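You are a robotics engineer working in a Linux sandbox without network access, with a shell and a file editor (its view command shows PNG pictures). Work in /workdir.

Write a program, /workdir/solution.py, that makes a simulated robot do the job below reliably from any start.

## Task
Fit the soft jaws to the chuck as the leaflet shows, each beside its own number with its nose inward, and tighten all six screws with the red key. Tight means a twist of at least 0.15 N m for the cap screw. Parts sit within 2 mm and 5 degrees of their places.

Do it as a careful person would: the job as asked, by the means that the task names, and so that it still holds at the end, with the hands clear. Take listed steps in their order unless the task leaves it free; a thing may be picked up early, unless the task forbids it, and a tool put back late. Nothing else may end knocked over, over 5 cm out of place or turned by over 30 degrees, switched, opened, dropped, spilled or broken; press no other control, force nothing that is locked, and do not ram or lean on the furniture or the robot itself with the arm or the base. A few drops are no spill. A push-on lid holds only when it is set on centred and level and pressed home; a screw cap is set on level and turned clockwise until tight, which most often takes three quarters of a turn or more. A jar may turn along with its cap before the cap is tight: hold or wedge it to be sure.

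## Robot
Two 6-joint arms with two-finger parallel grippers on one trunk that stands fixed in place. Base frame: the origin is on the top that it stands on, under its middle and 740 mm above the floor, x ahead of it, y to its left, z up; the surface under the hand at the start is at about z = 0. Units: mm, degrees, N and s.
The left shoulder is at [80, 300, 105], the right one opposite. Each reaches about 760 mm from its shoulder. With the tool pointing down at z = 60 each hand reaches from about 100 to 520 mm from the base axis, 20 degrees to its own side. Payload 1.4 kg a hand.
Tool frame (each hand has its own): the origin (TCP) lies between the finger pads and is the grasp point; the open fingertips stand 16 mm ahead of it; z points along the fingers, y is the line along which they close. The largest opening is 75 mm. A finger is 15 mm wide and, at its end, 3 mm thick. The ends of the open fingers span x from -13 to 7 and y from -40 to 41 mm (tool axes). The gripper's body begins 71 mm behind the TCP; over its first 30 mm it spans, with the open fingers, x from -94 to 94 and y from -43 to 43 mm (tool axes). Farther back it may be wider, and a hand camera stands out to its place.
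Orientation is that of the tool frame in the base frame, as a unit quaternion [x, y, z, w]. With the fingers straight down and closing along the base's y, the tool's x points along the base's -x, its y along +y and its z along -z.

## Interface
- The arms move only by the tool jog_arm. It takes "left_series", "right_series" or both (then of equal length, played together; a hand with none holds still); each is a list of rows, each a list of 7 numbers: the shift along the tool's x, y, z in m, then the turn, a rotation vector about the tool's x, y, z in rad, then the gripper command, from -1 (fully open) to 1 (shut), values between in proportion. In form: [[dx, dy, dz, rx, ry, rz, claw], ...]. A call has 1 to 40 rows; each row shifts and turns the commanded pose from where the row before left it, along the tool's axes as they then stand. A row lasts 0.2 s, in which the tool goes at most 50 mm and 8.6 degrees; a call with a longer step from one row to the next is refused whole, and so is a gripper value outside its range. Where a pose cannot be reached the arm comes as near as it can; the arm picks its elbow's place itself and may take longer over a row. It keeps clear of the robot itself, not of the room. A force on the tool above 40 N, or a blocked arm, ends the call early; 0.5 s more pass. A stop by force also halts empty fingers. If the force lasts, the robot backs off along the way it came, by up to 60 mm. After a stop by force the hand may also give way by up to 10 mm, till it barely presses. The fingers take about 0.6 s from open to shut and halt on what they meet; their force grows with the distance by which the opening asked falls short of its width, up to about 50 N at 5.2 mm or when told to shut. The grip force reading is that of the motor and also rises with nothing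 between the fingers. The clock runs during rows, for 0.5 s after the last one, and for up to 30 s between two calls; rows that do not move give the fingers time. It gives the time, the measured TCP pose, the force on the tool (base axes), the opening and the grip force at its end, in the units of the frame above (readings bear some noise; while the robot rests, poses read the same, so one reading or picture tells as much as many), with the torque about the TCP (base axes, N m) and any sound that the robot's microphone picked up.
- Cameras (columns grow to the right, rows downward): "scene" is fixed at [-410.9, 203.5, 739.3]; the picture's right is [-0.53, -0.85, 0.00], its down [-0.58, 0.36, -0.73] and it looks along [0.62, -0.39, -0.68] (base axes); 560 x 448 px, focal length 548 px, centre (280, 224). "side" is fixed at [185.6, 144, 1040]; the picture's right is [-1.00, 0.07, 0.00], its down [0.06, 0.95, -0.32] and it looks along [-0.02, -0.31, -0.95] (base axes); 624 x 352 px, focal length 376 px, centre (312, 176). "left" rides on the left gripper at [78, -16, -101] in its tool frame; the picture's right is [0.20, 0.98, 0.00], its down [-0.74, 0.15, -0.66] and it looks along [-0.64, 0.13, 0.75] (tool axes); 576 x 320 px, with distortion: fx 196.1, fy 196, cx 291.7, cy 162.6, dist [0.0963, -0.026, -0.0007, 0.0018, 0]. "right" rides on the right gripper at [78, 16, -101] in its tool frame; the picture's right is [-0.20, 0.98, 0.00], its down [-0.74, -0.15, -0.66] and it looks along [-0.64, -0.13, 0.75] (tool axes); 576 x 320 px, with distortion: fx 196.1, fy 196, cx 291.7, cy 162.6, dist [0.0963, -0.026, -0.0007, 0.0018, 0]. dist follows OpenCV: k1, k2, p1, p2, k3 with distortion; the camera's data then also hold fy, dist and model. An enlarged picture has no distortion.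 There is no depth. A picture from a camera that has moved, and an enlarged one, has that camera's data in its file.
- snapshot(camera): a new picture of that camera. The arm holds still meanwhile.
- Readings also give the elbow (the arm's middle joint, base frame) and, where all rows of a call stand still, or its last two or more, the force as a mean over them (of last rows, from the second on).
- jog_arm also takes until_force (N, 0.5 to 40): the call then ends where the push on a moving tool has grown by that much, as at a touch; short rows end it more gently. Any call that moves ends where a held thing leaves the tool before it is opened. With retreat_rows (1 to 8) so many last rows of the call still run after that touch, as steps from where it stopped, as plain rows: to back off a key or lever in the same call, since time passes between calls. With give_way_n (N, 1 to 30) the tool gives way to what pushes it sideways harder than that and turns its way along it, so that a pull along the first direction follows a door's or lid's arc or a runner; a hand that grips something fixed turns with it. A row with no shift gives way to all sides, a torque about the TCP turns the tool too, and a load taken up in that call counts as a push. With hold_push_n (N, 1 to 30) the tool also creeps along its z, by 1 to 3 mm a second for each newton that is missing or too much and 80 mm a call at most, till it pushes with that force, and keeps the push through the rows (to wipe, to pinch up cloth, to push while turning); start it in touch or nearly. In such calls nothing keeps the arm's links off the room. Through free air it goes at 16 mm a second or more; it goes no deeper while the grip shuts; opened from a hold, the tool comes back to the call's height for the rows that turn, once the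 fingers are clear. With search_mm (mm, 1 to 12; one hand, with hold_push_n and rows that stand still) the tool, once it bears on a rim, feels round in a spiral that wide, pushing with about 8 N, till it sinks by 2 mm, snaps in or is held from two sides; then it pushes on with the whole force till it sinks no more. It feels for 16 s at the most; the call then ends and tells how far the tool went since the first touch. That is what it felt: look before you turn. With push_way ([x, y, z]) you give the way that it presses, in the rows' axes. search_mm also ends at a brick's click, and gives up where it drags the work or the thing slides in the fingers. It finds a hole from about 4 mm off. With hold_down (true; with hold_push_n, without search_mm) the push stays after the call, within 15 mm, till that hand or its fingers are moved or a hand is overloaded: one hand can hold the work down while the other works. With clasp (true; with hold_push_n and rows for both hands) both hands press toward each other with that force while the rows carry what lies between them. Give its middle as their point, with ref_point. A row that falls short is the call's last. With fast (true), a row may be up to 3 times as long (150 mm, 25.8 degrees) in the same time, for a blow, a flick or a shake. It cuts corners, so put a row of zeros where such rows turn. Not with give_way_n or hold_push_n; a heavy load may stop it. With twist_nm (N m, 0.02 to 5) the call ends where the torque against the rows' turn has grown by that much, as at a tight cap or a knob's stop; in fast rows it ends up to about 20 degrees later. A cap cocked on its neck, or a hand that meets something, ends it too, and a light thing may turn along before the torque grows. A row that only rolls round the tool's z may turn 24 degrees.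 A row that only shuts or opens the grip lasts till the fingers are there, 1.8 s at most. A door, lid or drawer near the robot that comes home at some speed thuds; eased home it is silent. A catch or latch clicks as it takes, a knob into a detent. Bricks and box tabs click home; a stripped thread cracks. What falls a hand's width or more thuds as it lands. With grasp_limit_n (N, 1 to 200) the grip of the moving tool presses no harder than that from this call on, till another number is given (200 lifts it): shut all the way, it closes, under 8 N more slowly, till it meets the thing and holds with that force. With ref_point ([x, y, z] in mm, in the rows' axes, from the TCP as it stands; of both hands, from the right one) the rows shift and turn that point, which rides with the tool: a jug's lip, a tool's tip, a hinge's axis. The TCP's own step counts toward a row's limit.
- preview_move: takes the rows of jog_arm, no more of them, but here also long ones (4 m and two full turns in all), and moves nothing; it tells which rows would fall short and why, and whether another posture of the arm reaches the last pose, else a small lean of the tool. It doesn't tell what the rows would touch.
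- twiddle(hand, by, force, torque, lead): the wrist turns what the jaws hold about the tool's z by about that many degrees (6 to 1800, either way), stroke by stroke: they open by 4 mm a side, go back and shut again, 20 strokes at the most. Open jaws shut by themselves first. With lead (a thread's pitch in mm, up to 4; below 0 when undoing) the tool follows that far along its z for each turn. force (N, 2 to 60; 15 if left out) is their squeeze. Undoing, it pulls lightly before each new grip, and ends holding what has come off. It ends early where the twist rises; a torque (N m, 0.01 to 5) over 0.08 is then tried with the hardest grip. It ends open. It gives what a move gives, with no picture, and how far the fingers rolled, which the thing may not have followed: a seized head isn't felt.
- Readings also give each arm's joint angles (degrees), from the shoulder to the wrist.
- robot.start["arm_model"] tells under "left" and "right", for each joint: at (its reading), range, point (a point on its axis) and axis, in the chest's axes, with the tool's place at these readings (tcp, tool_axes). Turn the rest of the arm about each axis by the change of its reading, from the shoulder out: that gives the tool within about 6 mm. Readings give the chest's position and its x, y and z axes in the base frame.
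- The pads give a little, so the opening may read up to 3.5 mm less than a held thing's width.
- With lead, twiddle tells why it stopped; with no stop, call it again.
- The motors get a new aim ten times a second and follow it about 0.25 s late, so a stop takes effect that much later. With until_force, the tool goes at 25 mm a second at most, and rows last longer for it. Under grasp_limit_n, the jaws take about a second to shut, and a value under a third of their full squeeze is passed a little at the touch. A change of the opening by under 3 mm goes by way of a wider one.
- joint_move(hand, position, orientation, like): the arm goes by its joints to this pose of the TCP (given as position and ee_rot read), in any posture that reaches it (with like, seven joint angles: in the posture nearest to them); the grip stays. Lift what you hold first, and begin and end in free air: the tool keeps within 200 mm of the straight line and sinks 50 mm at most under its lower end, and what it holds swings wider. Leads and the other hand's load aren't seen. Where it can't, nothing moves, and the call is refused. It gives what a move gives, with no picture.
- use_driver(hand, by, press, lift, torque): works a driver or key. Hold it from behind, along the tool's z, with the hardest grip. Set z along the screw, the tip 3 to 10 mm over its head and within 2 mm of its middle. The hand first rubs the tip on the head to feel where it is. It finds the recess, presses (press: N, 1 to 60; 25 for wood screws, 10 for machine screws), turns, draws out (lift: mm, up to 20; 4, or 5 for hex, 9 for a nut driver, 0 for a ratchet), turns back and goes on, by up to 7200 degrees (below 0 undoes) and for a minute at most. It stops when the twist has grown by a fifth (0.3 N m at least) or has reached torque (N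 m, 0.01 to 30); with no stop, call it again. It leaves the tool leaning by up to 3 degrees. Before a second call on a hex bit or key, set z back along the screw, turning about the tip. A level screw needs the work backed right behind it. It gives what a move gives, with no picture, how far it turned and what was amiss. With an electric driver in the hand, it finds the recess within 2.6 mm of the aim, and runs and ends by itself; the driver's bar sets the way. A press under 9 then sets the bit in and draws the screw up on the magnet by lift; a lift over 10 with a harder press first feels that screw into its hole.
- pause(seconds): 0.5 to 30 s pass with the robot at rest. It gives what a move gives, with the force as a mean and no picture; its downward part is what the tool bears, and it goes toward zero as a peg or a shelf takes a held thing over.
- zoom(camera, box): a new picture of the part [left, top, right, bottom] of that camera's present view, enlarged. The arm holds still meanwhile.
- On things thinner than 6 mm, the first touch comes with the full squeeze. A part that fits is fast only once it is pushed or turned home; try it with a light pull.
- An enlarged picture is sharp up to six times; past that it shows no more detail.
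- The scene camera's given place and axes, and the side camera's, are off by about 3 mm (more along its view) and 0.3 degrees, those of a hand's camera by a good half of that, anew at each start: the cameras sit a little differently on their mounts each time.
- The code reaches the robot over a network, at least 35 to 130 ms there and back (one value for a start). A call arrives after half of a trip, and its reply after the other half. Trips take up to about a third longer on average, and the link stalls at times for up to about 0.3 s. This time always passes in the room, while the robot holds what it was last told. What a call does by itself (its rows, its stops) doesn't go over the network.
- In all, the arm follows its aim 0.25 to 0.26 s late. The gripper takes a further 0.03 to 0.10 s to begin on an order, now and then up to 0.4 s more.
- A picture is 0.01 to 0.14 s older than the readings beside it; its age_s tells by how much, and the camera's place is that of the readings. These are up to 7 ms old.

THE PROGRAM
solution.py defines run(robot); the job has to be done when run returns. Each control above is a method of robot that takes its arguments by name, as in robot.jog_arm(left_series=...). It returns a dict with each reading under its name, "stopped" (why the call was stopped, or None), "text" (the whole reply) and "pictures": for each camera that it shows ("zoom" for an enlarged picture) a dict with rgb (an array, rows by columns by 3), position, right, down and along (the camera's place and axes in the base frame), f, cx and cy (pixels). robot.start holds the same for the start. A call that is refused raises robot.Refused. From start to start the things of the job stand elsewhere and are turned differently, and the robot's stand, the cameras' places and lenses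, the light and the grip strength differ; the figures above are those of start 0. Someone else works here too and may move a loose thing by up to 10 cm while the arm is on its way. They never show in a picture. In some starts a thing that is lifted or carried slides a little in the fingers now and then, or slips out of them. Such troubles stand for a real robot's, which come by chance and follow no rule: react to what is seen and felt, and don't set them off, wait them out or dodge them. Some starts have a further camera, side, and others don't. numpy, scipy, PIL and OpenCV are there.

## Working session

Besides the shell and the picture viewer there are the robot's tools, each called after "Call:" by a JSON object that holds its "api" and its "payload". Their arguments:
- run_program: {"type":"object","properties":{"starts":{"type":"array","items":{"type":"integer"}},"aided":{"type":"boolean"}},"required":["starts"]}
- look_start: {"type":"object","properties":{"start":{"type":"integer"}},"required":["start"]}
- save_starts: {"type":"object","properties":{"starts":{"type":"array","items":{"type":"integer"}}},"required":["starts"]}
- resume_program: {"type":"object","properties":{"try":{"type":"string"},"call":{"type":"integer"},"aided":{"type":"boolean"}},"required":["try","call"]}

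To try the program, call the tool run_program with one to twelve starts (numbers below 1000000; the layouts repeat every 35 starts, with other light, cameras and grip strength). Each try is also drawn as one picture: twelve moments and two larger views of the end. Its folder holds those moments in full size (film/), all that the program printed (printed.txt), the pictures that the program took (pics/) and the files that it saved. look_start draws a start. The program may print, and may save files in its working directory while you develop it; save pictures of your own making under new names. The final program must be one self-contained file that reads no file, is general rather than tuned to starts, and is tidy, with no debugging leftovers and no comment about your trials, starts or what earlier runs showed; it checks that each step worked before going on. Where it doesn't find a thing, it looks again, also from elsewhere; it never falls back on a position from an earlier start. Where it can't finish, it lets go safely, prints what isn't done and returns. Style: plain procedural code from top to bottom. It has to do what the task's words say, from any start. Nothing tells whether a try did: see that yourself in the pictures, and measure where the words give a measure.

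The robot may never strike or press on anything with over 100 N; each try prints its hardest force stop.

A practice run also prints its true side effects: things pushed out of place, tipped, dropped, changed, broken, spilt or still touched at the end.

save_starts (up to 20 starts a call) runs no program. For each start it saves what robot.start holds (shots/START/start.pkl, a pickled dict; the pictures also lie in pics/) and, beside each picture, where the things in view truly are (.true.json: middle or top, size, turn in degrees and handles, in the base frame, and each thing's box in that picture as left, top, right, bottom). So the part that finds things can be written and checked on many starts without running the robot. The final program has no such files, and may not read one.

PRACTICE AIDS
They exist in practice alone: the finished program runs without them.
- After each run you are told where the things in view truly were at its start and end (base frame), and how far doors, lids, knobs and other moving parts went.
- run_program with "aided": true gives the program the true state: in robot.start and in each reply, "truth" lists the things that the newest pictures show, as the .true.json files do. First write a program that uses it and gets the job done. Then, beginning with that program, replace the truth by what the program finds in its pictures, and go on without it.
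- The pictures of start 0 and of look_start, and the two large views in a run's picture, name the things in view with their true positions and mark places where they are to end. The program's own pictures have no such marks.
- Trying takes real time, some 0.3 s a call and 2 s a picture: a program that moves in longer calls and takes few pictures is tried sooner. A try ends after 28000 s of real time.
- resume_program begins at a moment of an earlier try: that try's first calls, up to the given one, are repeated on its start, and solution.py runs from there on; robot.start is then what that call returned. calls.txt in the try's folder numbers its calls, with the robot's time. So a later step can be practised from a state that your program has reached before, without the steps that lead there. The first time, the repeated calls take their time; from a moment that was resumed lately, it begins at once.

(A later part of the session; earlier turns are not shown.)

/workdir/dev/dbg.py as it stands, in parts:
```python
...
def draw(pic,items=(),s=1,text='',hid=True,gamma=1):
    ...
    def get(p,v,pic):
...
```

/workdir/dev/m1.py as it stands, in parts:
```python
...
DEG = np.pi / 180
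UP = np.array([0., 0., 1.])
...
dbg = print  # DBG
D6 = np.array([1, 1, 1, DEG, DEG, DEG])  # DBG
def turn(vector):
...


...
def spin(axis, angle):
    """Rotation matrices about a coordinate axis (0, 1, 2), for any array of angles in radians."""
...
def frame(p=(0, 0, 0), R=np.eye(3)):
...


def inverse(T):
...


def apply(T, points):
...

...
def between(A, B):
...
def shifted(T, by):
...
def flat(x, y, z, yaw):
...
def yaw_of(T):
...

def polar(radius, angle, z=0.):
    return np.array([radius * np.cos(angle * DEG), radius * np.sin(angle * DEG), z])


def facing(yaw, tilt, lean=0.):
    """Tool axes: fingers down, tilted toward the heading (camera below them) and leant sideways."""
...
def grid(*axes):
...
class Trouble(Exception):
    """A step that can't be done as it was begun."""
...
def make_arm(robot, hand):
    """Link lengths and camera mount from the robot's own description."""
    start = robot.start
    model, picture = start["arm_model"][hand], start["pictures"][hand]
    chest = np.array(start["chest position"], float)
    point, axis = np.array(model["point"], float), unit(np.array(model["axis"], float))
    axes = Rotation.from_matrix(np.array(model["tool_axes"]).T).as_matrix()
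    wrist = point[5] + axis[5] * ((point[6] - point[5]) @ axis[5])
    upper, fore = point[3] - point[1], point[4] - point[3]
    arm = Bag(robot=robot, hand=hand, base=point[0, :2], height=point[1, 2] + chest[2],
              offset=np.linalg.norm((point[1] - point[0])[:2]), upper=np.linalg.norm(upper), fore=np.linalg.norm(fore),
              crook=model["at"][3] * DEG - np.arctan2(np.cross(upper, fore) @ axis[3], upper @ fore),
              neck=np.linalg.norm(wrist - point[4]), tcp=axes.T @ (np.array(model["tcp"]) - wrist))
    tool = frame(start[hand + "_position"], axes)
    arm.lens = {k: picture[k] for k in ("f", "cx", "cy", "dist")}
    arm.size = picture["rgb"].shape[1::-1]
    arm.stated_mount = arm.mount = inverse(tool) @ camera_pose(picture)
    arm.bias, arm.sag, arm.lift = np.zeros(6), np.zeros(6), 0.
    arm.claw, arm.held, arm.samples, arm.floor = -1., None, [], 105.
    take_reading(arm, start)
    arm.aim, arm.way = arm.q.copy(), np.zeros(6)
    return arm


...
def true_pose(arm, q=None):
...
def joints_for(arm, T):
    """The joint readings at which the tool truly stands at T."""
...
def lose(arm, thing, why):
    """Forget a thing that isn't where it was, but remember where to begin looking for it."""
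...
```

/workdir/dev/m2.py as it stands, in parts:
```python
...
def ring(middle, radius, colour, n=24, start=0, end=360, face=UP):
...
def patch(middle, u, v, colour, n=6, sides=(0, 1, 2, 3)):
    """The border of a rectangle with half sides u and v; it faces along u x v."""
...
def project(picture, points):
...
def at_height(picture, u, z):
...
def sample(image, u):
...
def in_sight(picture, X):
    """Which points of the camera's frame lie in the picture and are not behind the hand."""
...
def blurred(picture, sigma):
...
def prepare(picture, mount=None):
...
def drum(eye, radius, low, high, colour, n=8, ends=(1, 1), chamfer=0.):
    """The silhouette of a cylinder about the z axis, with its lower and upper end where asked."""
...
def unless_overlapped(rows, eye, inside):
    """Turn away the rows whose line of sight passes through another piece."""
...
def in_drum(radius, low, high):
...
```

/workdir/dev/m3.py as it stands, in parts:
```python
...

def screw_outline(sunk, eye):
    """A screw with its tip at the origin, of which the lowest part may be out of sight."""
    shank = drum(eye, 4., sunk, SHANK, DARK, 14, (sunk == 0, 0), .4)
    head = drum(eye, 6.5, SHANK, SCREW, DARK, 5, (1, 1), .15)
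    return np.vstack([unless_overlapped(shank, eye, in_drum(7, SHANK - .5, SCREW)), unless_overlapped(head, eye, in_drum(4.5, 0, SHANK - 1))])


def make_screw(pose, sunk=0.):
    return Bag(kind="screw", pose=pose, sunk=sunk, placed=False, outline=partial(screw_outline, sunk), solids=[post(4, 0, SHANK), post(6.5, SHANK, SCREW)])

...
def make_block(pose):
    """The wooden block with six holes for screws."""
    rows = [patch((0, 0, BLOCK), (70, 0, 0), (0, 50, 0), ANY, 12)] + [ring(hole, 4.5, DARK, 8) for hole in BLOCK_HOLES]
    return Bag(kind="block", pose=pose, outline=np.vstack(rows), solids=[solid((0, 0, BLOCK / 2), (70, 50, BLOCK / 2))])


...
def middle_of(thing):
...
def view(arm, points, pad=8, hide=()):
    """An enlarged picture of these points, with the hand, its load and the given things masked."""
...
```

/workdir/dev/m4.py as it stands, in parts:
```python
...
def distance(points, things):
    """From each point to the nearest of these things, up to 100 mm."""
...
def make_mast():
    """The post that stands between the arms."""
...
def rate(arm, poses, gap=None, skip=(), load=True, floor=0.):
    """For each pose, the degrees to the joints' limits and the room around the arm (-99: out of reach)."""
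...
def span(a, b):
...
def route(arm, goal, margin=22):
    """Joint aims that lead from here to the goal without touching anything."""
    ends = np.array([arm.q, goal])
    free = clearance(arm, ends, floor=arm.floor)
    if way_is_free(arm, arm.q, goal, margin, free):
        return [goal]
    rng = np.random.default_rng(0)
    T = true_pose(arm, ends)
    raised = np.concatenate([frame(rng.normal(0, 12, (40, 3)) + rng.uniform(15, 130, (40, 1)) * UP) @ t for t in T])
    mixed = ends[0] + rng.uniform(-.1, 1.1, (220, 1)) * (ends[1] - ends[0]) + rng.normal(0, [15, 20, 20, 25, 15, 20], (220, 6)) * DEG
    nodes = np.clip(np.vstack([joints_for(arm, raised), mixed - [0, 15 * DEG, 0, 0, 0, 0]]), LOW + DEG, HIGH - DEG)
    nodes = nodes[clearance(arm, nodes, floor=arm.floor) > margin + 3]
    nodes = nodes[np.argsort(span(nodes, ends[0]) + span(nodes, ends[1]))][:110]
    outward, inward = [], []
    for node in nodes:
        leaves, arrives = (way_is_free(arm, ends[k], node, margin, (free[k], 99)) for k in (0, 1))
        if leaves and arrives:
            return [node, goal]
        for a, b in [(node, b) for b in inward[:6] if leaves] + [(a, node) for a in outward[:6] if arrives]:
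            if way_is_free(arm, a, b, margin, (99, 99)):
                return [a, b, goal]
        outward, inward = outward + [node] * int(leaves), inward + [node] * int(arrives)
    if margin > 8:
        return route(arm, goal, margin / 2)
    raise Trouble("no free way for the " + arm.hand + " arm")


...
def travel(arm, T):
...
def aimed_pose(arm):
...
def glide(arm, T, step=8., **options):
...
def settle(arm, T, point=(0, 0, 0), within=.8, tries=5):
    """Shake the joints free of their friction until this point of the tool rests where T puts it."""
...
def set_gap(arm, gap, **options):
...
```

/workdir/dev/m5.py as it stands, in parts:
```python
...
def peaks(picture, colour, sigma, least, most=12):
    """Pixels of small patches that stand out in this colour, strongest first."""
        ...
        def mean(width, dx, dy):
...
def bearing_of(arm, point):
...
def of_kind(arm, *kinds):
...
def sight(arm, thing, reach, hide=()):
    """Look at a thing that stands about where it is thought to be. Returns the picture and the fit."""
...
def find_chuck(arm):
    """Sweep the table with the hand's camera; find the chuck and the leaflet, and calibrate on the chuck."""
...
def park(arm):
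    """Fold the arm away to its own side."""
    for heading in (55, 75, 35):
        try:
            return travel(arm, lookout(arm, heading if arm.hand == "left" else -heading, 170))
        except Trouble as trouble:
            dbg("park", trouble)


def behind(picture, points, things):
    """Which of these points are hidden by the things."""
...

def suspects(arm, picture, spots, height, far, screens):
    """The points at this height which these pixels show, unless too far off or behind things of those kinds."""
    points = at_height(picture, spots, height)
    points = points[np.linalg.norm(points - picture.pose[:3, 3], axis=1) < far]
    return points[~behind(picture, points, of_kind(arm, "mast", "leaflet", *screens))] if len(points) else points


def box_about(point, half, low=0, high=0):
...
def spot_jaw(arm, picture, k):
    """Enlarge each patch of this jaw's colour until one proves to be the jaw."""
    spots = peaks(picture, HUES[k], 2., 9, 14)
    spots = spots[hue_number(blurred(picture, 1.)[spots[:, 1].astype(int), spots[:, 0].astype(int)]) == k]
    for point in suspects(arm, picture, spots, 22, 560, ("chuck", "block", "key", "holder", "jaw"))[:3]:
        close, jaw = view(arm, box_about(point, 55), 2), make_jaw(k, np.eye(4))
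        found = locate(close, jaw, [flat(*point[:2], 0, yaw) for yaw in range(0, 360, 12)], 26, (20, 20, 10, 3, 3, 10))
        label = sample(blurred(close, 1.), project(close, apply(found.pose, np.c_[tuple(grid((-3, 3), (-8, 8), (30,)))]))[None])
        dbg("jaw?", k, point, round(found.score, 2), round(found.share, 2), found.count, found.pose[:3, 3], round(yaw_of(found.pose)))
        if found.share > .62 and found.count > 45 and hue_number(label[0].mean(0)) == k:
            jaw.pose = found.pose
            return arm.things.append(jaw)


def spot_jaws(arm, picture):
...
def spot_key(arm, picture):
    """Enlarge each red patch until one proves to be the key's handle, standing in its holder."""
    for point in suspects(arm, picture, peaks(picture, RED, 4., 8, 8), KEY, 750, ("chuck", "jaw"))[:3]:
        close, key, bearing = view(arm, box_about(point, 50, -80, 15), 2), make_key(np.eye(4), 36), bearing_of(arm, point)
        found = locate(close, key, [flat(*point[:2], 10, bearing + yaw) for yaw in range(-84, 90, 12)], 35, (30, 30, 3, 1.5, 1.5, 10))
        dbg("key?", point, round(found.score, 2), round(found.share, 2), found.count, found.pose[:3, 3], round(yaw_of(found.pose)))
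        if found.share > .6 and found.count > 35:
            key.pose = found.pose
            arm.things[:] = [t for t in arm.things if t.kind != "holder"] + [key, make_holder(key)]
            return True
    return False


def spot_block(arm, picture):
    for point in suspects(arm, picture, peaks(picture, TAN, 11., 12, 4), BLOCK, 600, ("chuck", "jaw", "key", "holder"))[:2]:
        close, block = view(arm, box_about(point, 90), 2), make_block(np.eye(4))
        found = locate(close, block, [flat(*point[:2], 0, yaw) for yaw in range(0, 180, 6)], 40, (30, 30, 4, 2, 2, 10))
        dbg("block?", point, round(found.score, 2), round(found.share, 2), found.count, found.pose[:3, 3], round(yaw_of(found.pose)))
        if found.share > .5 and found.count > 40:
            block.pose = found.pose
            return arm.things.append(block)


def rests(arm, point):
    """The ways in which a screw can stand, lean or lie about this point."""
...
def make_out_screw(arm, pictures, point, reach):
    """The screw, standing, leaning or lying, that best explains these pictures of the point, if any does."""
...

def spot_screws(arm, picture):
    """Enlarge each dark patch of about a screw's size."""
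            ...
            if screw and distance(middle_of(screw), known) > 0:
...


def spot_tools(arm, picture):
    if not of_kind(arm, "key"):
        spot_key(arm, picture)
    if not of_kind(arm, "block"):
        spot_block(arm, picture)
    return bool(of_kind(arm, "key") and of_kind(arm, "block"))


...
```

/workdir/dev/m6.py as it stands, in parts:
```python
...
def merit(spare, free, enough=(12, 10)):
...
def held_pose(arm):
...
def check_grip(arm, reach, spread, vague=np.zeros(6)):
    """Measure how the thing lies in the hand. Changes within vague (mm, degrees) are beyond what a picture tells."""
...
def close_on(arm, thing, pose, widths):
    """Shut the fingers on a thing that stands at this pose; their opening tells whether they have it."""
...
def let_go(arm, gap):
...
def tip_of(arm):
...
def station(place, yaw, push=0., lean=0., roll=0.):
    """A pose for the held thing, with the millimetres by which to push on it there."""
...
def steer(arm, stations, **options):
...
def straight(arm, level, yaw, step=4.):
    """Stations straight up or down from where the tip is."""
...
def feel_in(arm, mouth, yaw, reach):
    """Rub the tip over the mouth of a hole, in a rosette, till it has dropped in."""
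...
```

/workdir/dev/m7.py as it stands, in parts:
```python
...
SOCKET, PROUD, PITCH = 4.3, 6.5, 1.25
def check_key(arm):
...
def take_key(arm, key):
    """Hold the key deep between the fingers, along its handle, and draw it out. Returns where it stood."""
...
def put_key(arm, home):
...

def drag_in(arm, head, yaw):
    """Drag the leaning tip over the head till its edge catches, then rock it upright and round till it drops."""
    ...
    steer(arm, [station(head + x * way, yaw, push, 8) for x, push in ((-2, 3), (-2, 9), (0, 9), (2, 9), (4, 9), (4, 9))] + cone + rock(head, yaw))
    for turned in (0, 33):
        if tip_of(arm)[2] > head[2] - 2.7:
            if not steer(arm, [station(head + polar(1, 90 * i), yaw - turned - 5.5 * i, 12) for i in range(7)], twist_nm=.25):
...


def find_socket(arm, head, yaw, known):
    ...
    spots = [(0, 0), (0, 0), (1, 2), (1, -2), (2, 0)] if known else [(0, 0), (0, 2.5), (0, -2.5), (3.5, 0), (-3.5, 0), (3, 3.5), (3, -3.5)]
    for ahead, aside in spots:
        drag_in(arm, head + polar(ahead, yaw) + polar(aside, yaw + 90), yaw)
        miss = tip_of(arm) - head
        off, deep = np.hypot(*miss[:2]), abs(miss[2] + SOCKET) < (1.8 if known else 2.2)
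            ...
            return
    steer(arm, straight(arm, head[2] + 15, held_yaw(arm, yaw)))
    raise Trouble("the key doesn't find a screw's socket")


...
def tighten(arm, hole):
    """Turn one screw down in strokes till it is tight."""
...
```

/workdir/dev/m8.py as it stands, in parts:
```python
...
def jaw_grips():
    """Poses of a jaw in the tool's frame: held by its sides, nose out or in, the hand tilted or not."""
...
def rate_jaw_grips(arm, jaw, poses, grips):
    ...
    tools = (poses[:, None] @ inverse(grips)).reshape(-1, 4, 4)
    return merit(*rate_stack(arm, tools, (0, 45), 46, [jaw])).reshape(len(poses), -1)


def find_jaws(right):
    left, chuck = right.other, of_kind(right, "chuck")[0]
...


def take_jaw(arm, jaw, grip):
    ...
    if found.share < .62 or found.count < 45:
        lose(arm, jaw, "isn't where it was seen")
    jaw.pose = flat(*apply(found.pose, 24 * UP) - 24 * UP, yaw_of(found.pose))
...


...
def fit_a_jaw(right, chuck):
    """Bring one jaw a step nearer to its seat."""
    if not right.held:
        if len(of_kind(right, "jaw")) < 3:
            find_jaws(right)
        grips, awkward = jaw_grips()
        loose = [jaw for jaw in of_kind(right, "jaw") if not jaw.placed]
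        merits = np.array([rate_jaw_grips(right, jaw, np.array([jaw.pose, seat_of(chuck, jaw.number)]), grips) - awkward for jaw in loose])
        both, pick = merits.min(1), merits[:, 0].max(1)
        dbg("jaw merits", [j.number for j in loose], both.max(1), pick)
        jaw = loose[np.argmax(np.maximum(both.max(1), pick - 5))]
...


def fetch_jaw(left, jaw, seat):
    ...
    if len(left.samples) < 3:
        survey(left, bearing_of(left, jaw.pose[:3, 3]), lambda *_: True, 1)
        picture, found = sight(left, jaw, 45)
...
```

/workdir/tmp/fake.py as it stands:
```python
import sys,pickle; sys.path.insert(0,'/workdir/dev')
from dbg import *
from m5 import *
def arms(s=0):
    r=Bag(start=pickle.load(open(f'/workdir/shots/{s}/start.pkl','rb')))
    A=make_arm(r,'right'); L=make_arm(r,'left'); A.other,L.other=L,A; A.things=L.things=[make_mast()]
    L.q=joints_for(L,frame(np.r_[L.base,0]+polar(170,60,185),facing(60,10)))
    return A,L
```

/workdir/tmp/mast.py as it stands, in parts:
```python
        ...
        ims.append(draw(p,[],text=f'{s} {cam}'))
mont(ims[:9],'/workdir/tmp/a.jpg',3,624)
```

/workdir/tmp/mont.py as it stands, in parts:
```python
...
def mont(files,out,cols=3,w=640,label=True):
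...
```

```bash
cd /workdir; cp -r dev tmp/dev_029; python - <<'E'
import re
def sub(f,a,b,n=1):
    s=open(f).read(); assert a in s,(f,a); open(f,'w').write(s.replace(a,b) if n==0 else s.replace(a,b,n))
def swap(f,name,new):
    s=open(f).read(); m=re.search(r'^def %s\(.*?(?=^def |^# ---|\Z)'%name,s,re.S|re.M); assert m,name
    open(f,'w').write((s[:m.start()]+(new.strip('\n')+'\n\n\n' if new else '')+s[m.end():]).rstrip('\n')+'\n')
open('tmp/ed.py','w').write('''import re
def sub(f,a,b,n=1):
    f='/workdir/dev/'+f+'.py'; s=open(f).read(); assert a in s,(f,a); open(f,'w').write(s.replace(a,b) if n==0 else s.replace(a,b,n))
def swap(f,name,new):
    f='/workdir/dev/'+f+'.py'; s=open(f).read(); m=re.search(r'^def %s\\(.*?(?=^def |^# ---|\\Z)'%name,s,re.S|re.M); assert m,name
    open(f,'w').write((s[:m.start()]+(new.strip('\\n')+'\\n\\n\\n' if new else '')+s[m.end():]).rstrip('\\n')+'\\n')
''')
E
cat > tmp/e1.py <<'E'
from ed import *
swap('m1','polar','''
def polar(radius, angle, z=0.):
    return np.stack(np.broadcast_arrays(radius * np.cos(angle * DEG), radius * np.sin(angle * DEG), z), -1)
''')
sub('m1','''arm.claw, arm.held, arm.samples, arm.floor = -1., None, [], 105.''','''arm.claw, arm.held, arm.samples, arm.floor = -1., None, [], 105.
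    arm.dice = np.random.default_rng(0)''')
sub('m4','''    rng = np.random.default_rng(0)
    T = true_pose(arm, ends)''','''    rng, T = arm.dice, true_pose(arm, ends)''')
sub('m3','patch((0, 0, BLOCK), (70, 0, 0), (0, 50, 0), ANY, 12)] + [ring(hole, 4.5, DARK, 8)','patch((0, 0, BLOCK), (68.5, 0, 0), (0, 49.5, 0), ANY, 12)] + [ring(hole, 4.2, DARK, 8)')
swap('m3','screw_outline','''
def screw_outline(sunk, eye):
    """A screw with its tip at the origin, of which the lowest part may be out of sight."""
    if sunk > SHANK:
        return drum(eye, 6.5, sunk, SCREW, DARK, 5, (1, 1), .15)
    shank = drum(eye, 4., sunk, SHANK, DARK, 14, (sunk == 0, 0), .4)
    head = drum(eye, 6.5, SHANK, SCREW, DARK, 5, (1, 1), .15)
    return np.vstack([unless_overlapped(shank, eye, in_drum(7, SHANK - .5, SCREW)), unless_overlapped(head, eye, in_drum(4.5, 0, SHANK - 1))])
''')
swap('m5','lookout','''
def lookout(arm, heading, radius=180., roll=0.):
    return frame(np.r_[arm.base, 0] + polar(radius, heading, 195.), facing(heading, radius / 9 - 12) @ spin(2, roll * DEG))
''')
sub('m5','for heading in (55, 75, 35):','for heading in (70, 50, 90):')
swap('m5','suspects','''
def suspects(arm, picture, spots, height, far, screens):
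    """The points at this height which these pixels show, unless too far off or behind things of those kinds."""
    points = at_height(picture, spots, height)
    points = points[np.linalg.norm(points - picture.pose[:3, 3], axis=1) < far]
    return points[~behind(picture, points, of_kind(arm, "mast", "leaflet", *screens))]
''')
sub('m5','(30, 30, 4, 2, 2, 10))','(30, 30, 1, 1, 1, 10))')
sub('m5','''block.pose = found.pose
''','''block.pose = flat(*found.pose[:2, 3], 0, yaw_of(found.pose))
''')
sub('m5','''            key.pose = found.pose
''','''            key.pose = flat(*at_height(close, project(close, apply(found.pose, (0, 0, 90))), 100)[:2], 10, yaw_of(found.pose))
''')
sub('m5','''            jaw.pose = found.pose
            return arm.things''','''            jaw.pose = flat(*at_height(close, project(close, apply(found.pose, 24 * UP)), 24)[:2], 0, yaw_of(found.pose))
            return arm.things''')
swap('m5','spot_screws','''
def stands_apart(picture, point):
    """Whether the dark patch at this point has lighter ground on most sides."""
    scale, image = picture.f / np.linalg.norm(point - picture.pose[:3, 3]), blurred(picture, 1.)
    light = sample(image, (project(picture, point) + polar(np.r_[0, np.full(16, 24 * scale)], 22.5 * np.arange(17))[:, :2])[None])[0].mean(1)
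    return (light[1:] > 1.3 * light[0] + 3).sum() > 9


def spot_screws(arm, picture):
    """Enlarge each dark patch of about a screw's size."""
    for point in suspects(arm, picture, peaks(picture, DARK, 2.2, 12, 40), 20, 520, ("jaw", "key", "holder")):
        known = [Bag(pose=s.pose, solids=s.solids, berth=7) for s in of_kind(arm, "screw")]
        bodies = [Bag(pose=c.pose, solids=c.solids[:1]) for c in of_kind(arm, "chuck")]
        if len(known) < 6 and 90 < np.linalg.norm(point[:2] - arm.base) < 720 and stands_apart(picture, point) and not behind(picture, point[None], known + bodies)[0]:
            screw = make_out_screw(arm, [view(arm, box_about(point, 28), 2)], point, 14)
            if screw and distance(middle_of(screw), known) > 0:
                arm.things.append(screw)
    return len(of_kind(arm, "screw")) == 6
''')
swap('m5','survey','''
def survey(arm, middle, reach, spotter, stops):
    """Look over the table about a point, always from where most that is new shows, till the spotter has all it seeks."""
    off = np.c_[tuple(grid(*[np.arange(-reach, reach, 30)] * 2, (18,)))] + [*arm.dice.uniform(0, 30, 2), 0]
    points, away = off + [*middle[:2], 0], np.linalg.norm(off, axis=1) / reach
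    hidden = (distance(points, arm.things) < 0) | (apply(inverse(of_kind(arm, "leaflet")[0].pose), points)[:, 1] > 60)
    chance = np.maximum(1 - away ** 2, 0) ** 2 * ~hidden
    heading, radius, roll = grid(range(-105, 121, 15) if arm.hand == "right" else range(-130, -39, 15), (170, 240, 310, 380), range(-90, 91, 45))
    poses = lookout(arm, heading + arm.dice.uniform(-5, 5), radius, roll)
    spare, free = rate(arm, poses, floor=arm.floor)
    poses = poses[(spare > 1) & (free > 15)]
    X = apply(inverse(poses @ arm.mount), points)
    blank = prepare(Bag(rgb=np.zeros(arm.size[::-1]), pose=arm.mount, gap=arm.gap, **arm.lens), arm.mount)
    shown, q = in_sight(blank, X) & (np.linalg.norm(X, axis=2) < 460), joints_for(arm, poses)
    for _ in range(min(stops, len(poses))):
        k = np.argmax(shown @ chance / (1 + span(q, arm.q) / 400))
        travel(arm, poses[k])
        picture = wide_view(arm)
        dbg("lookout", arm.hand, poses[k][:3, 3], round(q[k, 5] / DEG), spotter.__name__, "%.1f of %.1f" % (shown[k] @ chance, chance.sum()))
        if spotter(arm, picture):
            return True
        chance[shown[k]] *= np.where(behind(picture, points[shown[k]], arm.things), .6, .12)
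        shown[k] = False
    return False
''')
swap('m8','find_jaws','''
def find_jaws(right, chuck):
    """Look for the missing jaws where one was last seen, then round the chuck, with either hand."""
    if "jaw" in right.hints and survey(right, right.hints.pop("jaw"), 200, spot_jaws, 3):
        return
    if not survey(right, chuck.pose[:3, 3], 480, spot_jaws, 9):
        park(right)
        try:
            survey(right.other, np.r_[right.other.base, 0] / 3 + [50, 0, 0], 330, spot_jaws, 7)
        finally:
            park(right.other)
''')
sub('m8','''        if len(of_kind(right, "jaw")) < 3:
            find_jaws(right)
        grips, awkward = jaw_grips()
        loose = [jaw for jaw in of_kind(right, "jaw") if not jaw.placed]
''','''        if len(of_kind(right, "jaw")) < 3:
            find_jaws(right, chuck)
        grips, awkward = jaw_grips()
        loose = [jaw for jaw in of_kind(right, "jaw") if not jaw.placed]
        if not loose:
            raise Trouble("a jaw isn't found")
''')
sub('m8','survey(left, bearing_of(left, jaw.pose[:3, 3]), lambda *_: True, 1)','survey(left, jaw.pose[:3, 3], 90, lambda *_: True, 1)')
# key fixes
sub('m7','def drag_in(arm, head, yaw):','def drag_in(arm, head, yaw, turns):')
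sub('m7','    for turned in (0, 33):\n','    for turned in turns:\n')
sub('m7','''    for ahead, aside in spots:
        drag_in(arm, head + polar(ahead, yaw) + polar(aside, yaw + 90), yaw)
''','''    for k, (ahead, aside) in enumerate(spots):
        drag_in(arm, head + polar(ahead, yaw) + polar(aside, yaw + 90), yaw, () if known and k == 0 else (0, 33))
''')
sub('m7','''            return
    steer(arm, straight(arm, head[2] + 15''','''            return
        head += .25 * UP
    steer(arm, straight(arm, head[2] + 15''')
E
python tmp/e1.py
cat > dev/m9.py <<'E'
from m8 import *

# ---------------------------------------------------------------- the screws

COUNTERBORE = 9.


def mouth_of(hole):
    return apply(hole.jaw.pose, (hole.x, 0, 30))


def head_hold(angle):
    """The tool's pose in a screw's frame when the fingertips hold its head, at this angle to its axis."""
    R = facing(0, angle)
    return frame([0, 0, 31.5] - R @ [0, 0, 11], R)


def plan_put(arm, hole, hold):
    """The best yaw at which to bring a screw so held into this hole: (merit, yaw)."""
    turns = np.arange(-150, 151, 10)
    yaws = bearing_of(arm, mouth_of(hole)) + turns
    poses = frame(mouth_of(hole), spin(2, yaws * DEG)) @ hold
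    merits = merit(*rate_stack(arm, poses, (18, -20), 20, [hole.jaw]), (12, 8)) - np.abs(turns) / 400
    return merits.max(), yaws[np.argmax(merits)]


def plan_pick(arm, screw, hole):
    """The best way to take this screw for that hole: (merit, its pose turned to the hand, hold, opening)."""
    poses, best = screw.pose @ frame(R=spin(2, np.arange(0, 360, 7.5) * DEG)), (-5., None, None, None)
    for angle in (20, 10, 30, 0, 40, 50, 60, 70, -15, -30, -40, -50, -60):
        hold, awkward = head_hold(angle), abs(angle - 20) / 100
        put = plan_put(arm, hole, hold)[0] if 2 - awkward > best[0] else -9
        for gap in (30, 21) if put - awkward > best[0] else ():
            tools = poses @ hold
            aside = np.abs(joints_for(arm, tools)[:, 5]) / DEG / 500 + 2 * np.abs(tools[:, 2, 1]) + (30 - gap) / 60
            merits = np.minimum(merit(*rate_stack(arm, tools, (0, 40), gap, [screw], -4), (10, 8)) - aside, put) - awkward
            if merits.max() > best[0]:
                best = merits.max(), poses[np.argmax(merits)], hold, gap
    return best


def inspect_screw(arm, screw, hover):
    """Look at a screw from aside and from the hover pose, and make out anew how it rests."""
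    point, pictures = middle_of(screw), []
    sides = frame(point, spin(2, np.array([50, -50, 35, -35, 20, -20]) * DEG)) @ frame(15 * UP - point) @ hover
    spare, free = rate(arm, sides)
    for T in list(sides[(spare > 1) & (free > 10)][:1]) + [hover]:
        travel(arm, T)
        pictures.append(view(arm, box_about(point, 30, -5, 5), 2))
    seen = make_out_screw(arm, pictures, point, 16)
    if not seen or distance(middle_of(seen), [s for s in of_kind(arm, "screw") if s is not screw]) < 2:
        lose(arm, screw, "isn't where it was seen")
    vars(screw).update(vars(seen))


def take_screw(arm, screw, hole):
    for _ in range(3):
        merit_of_it, pose, hold, gap = plan_pick(arm, screw, hole)
        if pose is None:
            raise Trouble("a screw is out of reach")
        dbg("pick", round(merit_of_it, 2), pose[:3, 3], joints_for(arm, pose @ hold) / DEG, "angle", round(np.arcsin(hold[0, 2]) / DEG), gap)
        set_gap(arm, 44)
        inspect_screw(arm, screw, shifted(pose @ hold, 45 * UP))
        bend = np.cross(pose[:3, 2], screw.pose[:3, 2])
        if np.linalg.norm(bend) < 14 * DEG and pose[:3, 2] @ screw.pose[:3, 2] > 0:
            pose = frame(screw.pose[:3, 3], turn(bend) @ pose[:3, :3])
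            if merit(*rate_stack(arm, (pose @ hold)[None], (0, 20), gap - 4, [screw], -7))[0] > 0:
                break
    else:
        raise Trouble("a screw can't be gripped")
    T = pose @ hold
    set_gap(arm, gap)
    glide(arm, shifted(T, 16 * UP))
    settle(arm, shifted(T, 16 * UP), (0, 0, 11), 1.)
    glide(arm, T, 3)
    dbg("at grasp", between(T, true_pose(arm)) / D6)
    close_on(arm, screw, pose, (9.3, 14.5))
    arm.grip = inverse(frame(hold[:3, 3] + (inverse(pose) @ true_pose(arm) - hold)[:3, 3] * [1, 0, 1], hold[:3, :3]))
    glide(arm, shifted(T, 45 * UP))
    vars(screw).update(vars(make_screw(pose)))
    check_screw(arm)


def check_screw(arm):
    return check_grip(arm, 4, (1.5, .5, 1, 1, 3, 1)) or check_grip(arm, 10, (4, .5, 4, 1, 15, 1))


def put_screw(arm, hole):
    """Feel the held screw into its hole, let it drop home and see that it is there."""
    screw, jaw = arm.held, hole.jaw
    worth, yaw = plan_put(arm, hole, inverse(arm.grip))
    if worth < -5:
        raise Trouble("a screw can't be brought to its hole")
    travel(arm, flat(*mouth_of(hole) + 18 * UP, yaw) @ inverse(arm.grip))
    check_screw(arm)
    screw.pose = held_pose(arm)
    found = sight(arm, jaw, 4, of_kind(arm, "screw"))[1]
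    dbg("jaw", round(worth, 2), round(found.share, 2), found.count, between(jaw.pose, found.pose) / D6)
    mouth = apply(found.pose, (hole.x, 0, 30)) if found.share > .6 and found.count > 40 else mouth_of(hole)
    steer(arm, [station(mouth + z * UP, yaw) for z in (13, 8, 4)])
    settle(arm, flat(*mouth + 4 * UP, yaw) @ inverse(arm.grip), arm.grip[:3, 3])
    steer(arm, [station(mouth - z * UP, yaw) for z in (-1, 2, 4)])
    if not feel_in(arm, mouth - COUNTERBORE * UP, yaw, 2.5):
        steer(arm, straight(arm, mouth[2] + 18, yaw))
        raise Trouble("a screw doesn't find its hole")
    steer(arm, [station([*tip_of(arm)[:2], mouth[2] - z], yaw) for z in (20, 21)])
    dbg("   release", tip_of(arm) - mouth)
    let_go(arm, 21)
    glide(arm, shifted(aimed_pose(arm), 20 * UP))
    vars(screw).update(vars(make_screw(frame(mouth_of(hole) + (PROUD - SCREW) * UP), SCREW - PROUD)))
    screw.placed, hole.screw = True, screw
    set_gap(arm, 44)
    found = sight(arm, screw, 4)[1]
    dbg("   in hole", round(found.share, 2), found.count, between(screw.pose, found.pose) / D6)


def find_screws(arm, chuck):
    """Look for the missing screws where one was last seen, then all about."""
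    if "screw" not in arm.hints or not survey(arm, arm.hints.pop("screw"), 200, spot_screws, 4):
        survey(arm, np.mean([t.pose[:3, 3] for t in of_kind(arm, "chuck", "block")], 0), 430, spot_screws, 12)


def set_a_screw(arm, chuck, hole):
    if not arm.held:
        if len(of_kind(arm, "screw")) < 6:
            find_screws(arm, chuck)
        loose = [screw for screw in of_kind(arm, "screw") if not screw.placed]
        if not loose:
            raise Trouble("a screw isn't found")
        take_screw(arm, max(loose, key=lambda screw: plan_pick(arm, screw, hole)[0] + arm.dice.uniform(0, .2)), hole)
    put_screw(arm, hole)
E
python - <<'E'
import sys; sys.path.insert(0,'/workdir/tmp')
from ed import *
swap('m6','rate_stack','''
def rate_stack(arm, poses, heights, gap, skip, floor=0.):
    """The least joint room and clearance over these heights above the poses."""
    ratings = np.array([rate(arm, shifted(poses, h * UP), gap, skip, False, floor) for h in heights])
    return ratings[:, 0].min(0), ratings[:, 1].min(0)
''')
E
cat > dev/m10.py <<'E'
from m9 import *

# ---------------------------------------------------------------- the job


def has_slipped(arm):
    """Whether the key has worked its way so far out of the fingers that it should be gripped anew."""
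    handle = np.array([0, 0, KEY - 10])
    return np.linalg.norm(apply(arm.grip, handle) - apply(arm.held.fresh_grip, handle)) > 4.5


def tighten_a_screw(arm, job, hole):
    if arm.held and (job.regrip or has_slipped(arm)):
        put_key(arm, job.home)
    if not arm.held:
        if not of_kind(arm, "key") and not survey(arm, arm.hints.get("key", job.chuck.pose[:3, 3]), 450, spot_key, 10):
            raise Trouble("the key isn't found")
        job.home = take_key(arm, of_kind(arm, "key")[0])
    job.regrip = True
    tighten(arm, hole)
    job.regrip = False
    check_key(arm)


def look_round(arm, job):
    job.chuck = find_chuck(arm)
    park(arm.other)
    survey(arm, job.chuck.pose[:3, 3], 520, spot_tools, 12)
    find_screws(arm, job.chuck)
    find_jaws(arm, job.chuck)
    arm.floor = arm.other.floor = 60.


def next_step(arm, job):
    """Do what is due next. Returns False when nothing is left."""
    seated = [jaw for jaw in of_kind(arm, "jaw") if jaw.placed]
    if len(seated) == 3 and not job.holes:
        job.holes = [Bag(jaw=jaw, x=x, screw=None, turned=0., tight=False) for jaw in seated for x in (HOLE, -HOLE)]
    empty, slack = [h for h in job.holes if not h.screw], [h for h in job.holes if not h.tight]
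    if not job.chuck:
        look_round(arm, job)
    elif len(seated) < 3:
        fit_a_jaw(arm, job.chuck)
    elif empty:
        set_a_screw(arm, job.chuck, empty[0])
    elif slack:
        tighten_a_screw(arm, job, slack[0])
    elif arm.held:
        put_key(arm, job.home)
    else:
        return False
    return True


def begin(robot):
    right, left = make_arm(robot, "right"), make_arm(robot, "left")
    right.other, left.other = left, right
    right.things = left.things = [make_mast()]
    right.hints = left.hints = {}
    right.key_miss = np.zeros(3)
    return right, Bag(chuck=None, holes=[], home=None, regrip=False)
E
python - <<'E'
import sys; sys.path.insert(0,'/workdir/tmp')
from ed import *
sub('m5','''        if len(known) < 6 and 90''','''        if len(known) < 6 and 90''')
sub('m5','''def spot_tools(arm, picture):
    if not of_kind(arm, "key"):
        spot_key(arm, picture)
''','''def spot_tools(arm, picture):
    spot_jaws(arm, picture)
    if not of_kind(arm, "key"):
        spot_key(arm, picture)
''')
sub('m8','''    if "jaw" in right.hints and survey''','''    if len(of_kind(right, "jaw")) == 3 or "jaw" in right.hints and survey''')
sub('m8','''        if len(of_kind(right, "jaw")) < 3:
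            find_jaws(right, chuck)
''','''        find_jaws(right, chuck)
''')
E
cat > solution.py <<'E'
import sys,pickle,time,traceback,os; sys.path.insert(0,'/workdir/dev')
from m10 import *
from rec import *
import m5
def run(robot):
    robot=Counted(robot); t0=time.time(); c0=time.process_time()
    A,job=begin(robot); bad=0
    try:
        for n in range(40):
            try:
                if not next_step(A,job): break
            except Trouble as e:
                print('TROUBLE',e); bad+=1
                if bad>6: break
            print('== step %d at %.0f s cpu %.0f'%(n,time.time()-t0,time.process_time()-c0))
            save('s%d'%n,robot,[A,A.other],job=job); dump()
            if job.holes and all(h.screw for h in job.holes): break
    except Exception: traceback.print_exc(file=sys.stdout)
    finally: dump()
E
cat > dev/rec.py <<'E'
"""Development helpers: call counting, checkpoints."""
import pickle, numpy as np, time, cv2
np.set_printoptions(precision=2,suppress=True,linewidth=200)
class Counted:
    def __init__(s,robot,n=0): s.r=robot; s.n=n; s.start=robot.start; s.Refused=robot.Refused
    def __getattr__(s,name):
        f=getattr(s.r,name)
        def g(**k):
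            out=f(**k); s.n+=1; s.last=out; NOW[0]=s.n
            if out.get('sound') or 'sound' in out['text'] or 'heard' in out['text']: print('  [call %d] SOUND'%s.n,[l for l in out['text'].split('\n') if 'sound' in l or 'heard' in l])
            return out
        return g
NOW=[0]
def save(name,robot,arms,**state):
    for a in arms: a.robot=None; a.reading={k:v for k,v in a.reading.items() if k!='pictures'}
    pickle.dump((robot.n,arms,state),open(name+'.pkl','wb')); print('CHECKPOINT',name,'call',robot.n)
    for a in arms: a.robot=robot
def load(path,robot):
    n,arms,state=pickle.load(open(path,'rb')); r=Counted(robot,n)
    for a in arms: a.robot=r
    return r,arms,state
import m1,m3,m5,copy
LOG=[]
def pack(pic):
    p=copy.copy(pic); p.blurs={}; p.rgb=cv2.imencode('.jpg',pic.rgb[...,::-1],[1,96,cv2.IMWRITE_JPEG_SAMPLING_FACTOR,cv2.IMWRITE_JPEG_SAMPLING_FACTOR_444])[1]; p.hidden=cv2.imencode('.png',pic.hidden)[1]; return p
def record(tag,pic,thing,pose,**more): LOG.append(dict(tag=tag,pic=pack(pic),outline=thing.outline if thing else None,pose=pose,call=NOW[0],**more))
def dump():
    with open('log.pkl','ab') as f:
        for e in LOG: pickle.dump(e,f)
    LOG.clear()
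_locate=m5.locate; _wide=m5.wide_view
def locate(picture,thing,poses,*a,**k):
    f=_locate(picture,thing,poses,*a,**k); record(thing.kind,picture,thing,f.pose.copy(),prior=poses[0].copy(),share=f.share); return f
def wide_view(arm):
    p=_wide(arm); record('wide',p,None,None); return p
import sys
for n,m in list(sys.modules.items()):
    if n[0]=='m' and n[1:].isdigit() and hasattr(m,'locate'): m.locate=locate; m.wide_view=wide_view
E
cat > tmp/lg.py <<'E'
from fake import *
import sys
def logs(run):
    out=[]
    with open('/workdir/runs/'+run+'/log.pkl','rb') as f:
        while True:
            try: out.append(pickle.load(f))
            except EOFError: return out
def unpack(e):
    p=Bag(**vars(e['pic'])); p.rgb=np.ascontiguousarray(cv2.imdecode(p.rgb,1)[...,::-1]); p.hidden=cv2.imdecode(p.hidden,0); p.blurs={}; return p
def show(sel,cols=3):
    mont([draw(unpack(e),[(e['pose'],e['outline'])] if e['outline'] is not None else [],text='%d %s %.2f'%(e['call'],e['tag'],e.get('share',0)),gamma=.75) for e in sel],'/workdir/tmp/a.jpg',cols,min(576,1750//cols))
if __name__=='__main__':
    # usage: lg.py RUN "cond on c (call), t (tag), s (share)" cols
    sel=[e for e in logs(sys.argv[1]) if eval(sys.argv[2],dict(c=e['call'],t=e['tag'],s=e.get('share',0)))]
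    print(len(sel)); show(sel[:20],int(sys.argv[3]) if len(sys.argv)>3 else 3)
E
cat > tmp/t3.py <<'E'
import sys,time; sys.path.insert(0,'/workdir/dev')
from m10 import *
np.set_printoptions(precision=2,suppress=True,linewidth=200)
import pickle
n,(A,L),S=pickle.load(open('/workdir/runs/029_start36/jaws.pkl','rb')); A.dice=np.random.default_rng(0)
holes=[Bag(jaw=jaw,x=x) for jaw in of_kind(A,'jaw') for x in (13,-13)]
ss=of_kind(A,'screw')
for yaw in range(0,360,45):
    ss.append(make_screw(flat(400,-330,5.4,yaw) @ frame(R=spin(1, 84 * DEG)) @ frame(-17.5 * UP)))
for s in ss:
    t=time.time(); m,pose,hold,gap=plan_pick(A,s,holes[0])
    print(middle_of(s),round(m,2),None if pose is None else (round(np.arcsin(hold[0,2])/DEG),gap,joints_for(A,pose@hold)/DEG,[round(plan_put(A,h,hold)[0],2) for h in holes]),round(time.time()-t,2))
E
python tmp/t3.py
```

```text
[ 376.52 -395.61   16.19] 1.98 (20, 30, array([-16.74,   6.48, 116.9 ,  38.28,  -0.55,  -3.28]), [np.float64(2.0), np.float64(2.0), np.float64(2.0), np.float64(2.0), np.float64(2.0), np.float64(2.0)]) 0.18
[ 439.57 -459.59   16.16] 1.98 (20, 30, array([-22.6 ,  23.13,  95.6 ,  42.7 ,   0.17,  -1.78]), [np.float64(2.0), np.float64(2.0), np.float64(2.0), np.float64(2.0), np.float64(2.0), np.float64(2.0)]) 0.18
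[ 524.17 -284.96   22.4 ] 1.99 (20, 30, array([ 2.06, 34.78, 76.42, 50.42,  0.75,  0.3 ]), [np.float64(2.0), np.float64(2.0), np.float64(2.0), np.float64(2.0), np.float64(2.0), np.float64(2.0)]) 0.18
[ 431.81 -241.42   15.77] 1.98 (20, 30, array([  9.58,  15.77, 105.75,  40.02,   3.29,   7.38]), [np.float64(2.0), np.float64(2.0), np.float64(2.0), np.float64(2.0), np.float64(2.0), np.float64(2.0)]) 0.18
[ 444.2  -320.96   14.63] 1.23 (40, 30, array([  0.9 ,  32.38,  82.03,  65.71,  -4.84, -54.51]), [np.float64(2.0), np.float64(2.0), np.float64(2.0), np.float64(2.0), np.float64(2.0), np.float64(2.0)]) 0.6
[ 648.49 -211.96   17.34] 1.8 (40, 30, array([ 8.7 , 47.27, 63.75, 29.53,  0.62, -0.68]), [np.float64(2.0), np.float64(2.0), np.float64(2.0), np.float64(2.0), np.float64(2.0), np.float64(2.0)]) 0.28
[ 400.  -330.     5.4] -5.0 None 0.32
[ 400.  -330.     5.4] -5.0 None 0.38
[ 400.  -330.     5.4] -5.0 None 0.64
[ 400.  -330.     5.4] 0.0 (-60, 30, array([ -2.68,   4.13, 126.43,  28.37,  10.77,  40.94]), [np.float64(1.7), np.float64(1.7), np.float64(1.7), np.float64(1.7), np.float64(-9.0), np.float64(-9.0)]) 0.63
[ 400.  -330.     5.4] 0.72 (-40, 30, array([ -7.28,  -8.4 , 147.73,  -1.62,  -5.26,  -6.79]), [np.float64(1.7), np.float64(1.7), np.float64(1.72), np.float64(1.72), np.float64(1.72), np.float64(1.72)]) 0.49
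[ 400.  -330.     5.4] 0.61 (-40, 30, array([-21.49,   5.51, 130.04,  24.96, -39.73, -60.38]), [np.float64(1.7), np.float64(1.7), np.float64(1.72), np.float64(1.72), np.float64(1.72), np.float64(1.72)]) 0.67
[ 400.  -330.     5.4] 0.39 (-60, 30, array([ -12.57,   22.22,  102.01,   62.98,  -23.57, -105.27]), [np.float64(1.7), np.float64(1.7), np.float64(1.7), np.float64(1.7), np.float64(-9.0), np.float64(-9.0)]) 0.51
[ 400.  -330.     5.4] 0.23 (70, 30, array([-16.1 ,  38.12,  82.17,  70.43, -13.18,  24.63]), [np.float64(1.93), np.float64(1.92), np.float64(1.97), np.float64(1.96), np.float64(1.92), np.float64(1.9)]) 0.35
```

```bash
cd /workdir; cat > tmp/e2.py <<'E'
from ed import *
swap('m9','plan_pick','''
def plan_pick(arm, screw, hole):
    """The best way to take this screw, for that hole if one is given: (merit, its pose turned to the hand, hold, opening)."""
    poses, best = screw.pose @ frame(R=spin(2, np.arange(0, 360, 7.5) * DEG)), (-5., None, None, None)
    for angle in (20, 10, 30, 0, 40, 50, 60, 70, -15, -30, -40, -50, -60) + (() if hole else (80, 90, 100, 110, -70, -80, -90, -100)):
        hold, awkward = head_hold(angle), abs(angle - 20) / 100 if hole else 0
        put = -9 if 2 - awkward < best[0] else plan_put(arm, hole, hold)[0] if hole else 2
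        for gap in (30, 21) if put - awkward > best[0] else ():
            tools = poses @ hold
            aside = np.abs(joints_for(arm, tools)[:, 5]) / DEG / 500 + 2 * np.abs(tools[:, 2, 1]) + (30 - gap) / 60
            merits = np.minimum(merit(*rate_stack(arm, tools, (0, 40), gap, [screw], -4), (10, 8)) - aside, put) - awkward
            if merits.max() > best[0]:
                best = merits.max(), poses[np.argmax(merits)], hold, gap
    return best
''')
sub('m9','''def find_screws(''','''def turn_screw(arm, screw, hole):
    """Lay a screw down again in the open, turned so that it can be taken for its hole."""
    lying = take_screw(arm, screw, None)
    spots = np.r_[arm.base, 0] + polar(*grid(range(300, 481, 45), range(-40, 21, 10)), 5.4)
    spots = spots[np.argsort(np.linalg.norm(spots - lying[:3, 3], axis=1) / 8 - distance(spots, [t for t in arm.things if t is not screw]))]
    heading = np.arctan2(lying[1, 2], lying[0, 2]) / DEG
    level = frame(R=spin(1, 84 * DEG - np.arccos(lying[2, 2])) @ spin(2, -heading * DEG) @ lying[:3, :3]) @ frame(-17.5 * UP)
    for spot in spots[:6]:
        for yaw in bearing_of(arm, spot) + np.array([180, 205, 155, 230, 130]):
            pose = flat(*spot, yaw) @ level
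            T = pose @ inverse(arm.grip)
            if merit(*rate_stack(arm, T[None], (0, 40), 24, [], -5))[0] > 0 and plan_pick(arm, make_screw(pose), hole)[0] > 0:
                travel(arm, shifted(T, 40 * UP))
                glide(arm, shifted(T, 10 * UP))
                glide(arm, T, 2.5)
                let_go(arm, 24)
                return glide(arm, shifted(T, 40 * UP))


def find_screws(''')
sub('m9','''    vars(screw).update(vars(make_screw(pose)))
    check_screw(arm)
''','''    vars(screw).update(vars(make_screw(pose)))
    check_screw(arm)
    return pose
''')
sub('m9','''        take_screw(arm, max(loose, key=lambda screw: plan_pick(arm, screw, hole)[0] + arm.dice.uniform(0, .2)), hole)
''','''        merits = [plan_pick(arm, screw, hole)[0] + arm.dice.uniform(0, .2) for screw in loose]
        if max(merits) < -4:
            return turn_screw(arm, loose[np.argmax(merits)], hole)
        take_screw(arm, loose[np.argmax(merits)], hole)
''')
E
cd tmp; python e2.py; cd ..; python -c "
import sys; sys.path.insert(0,'dev'); import m10, rec"
```

```text
(no output)
```

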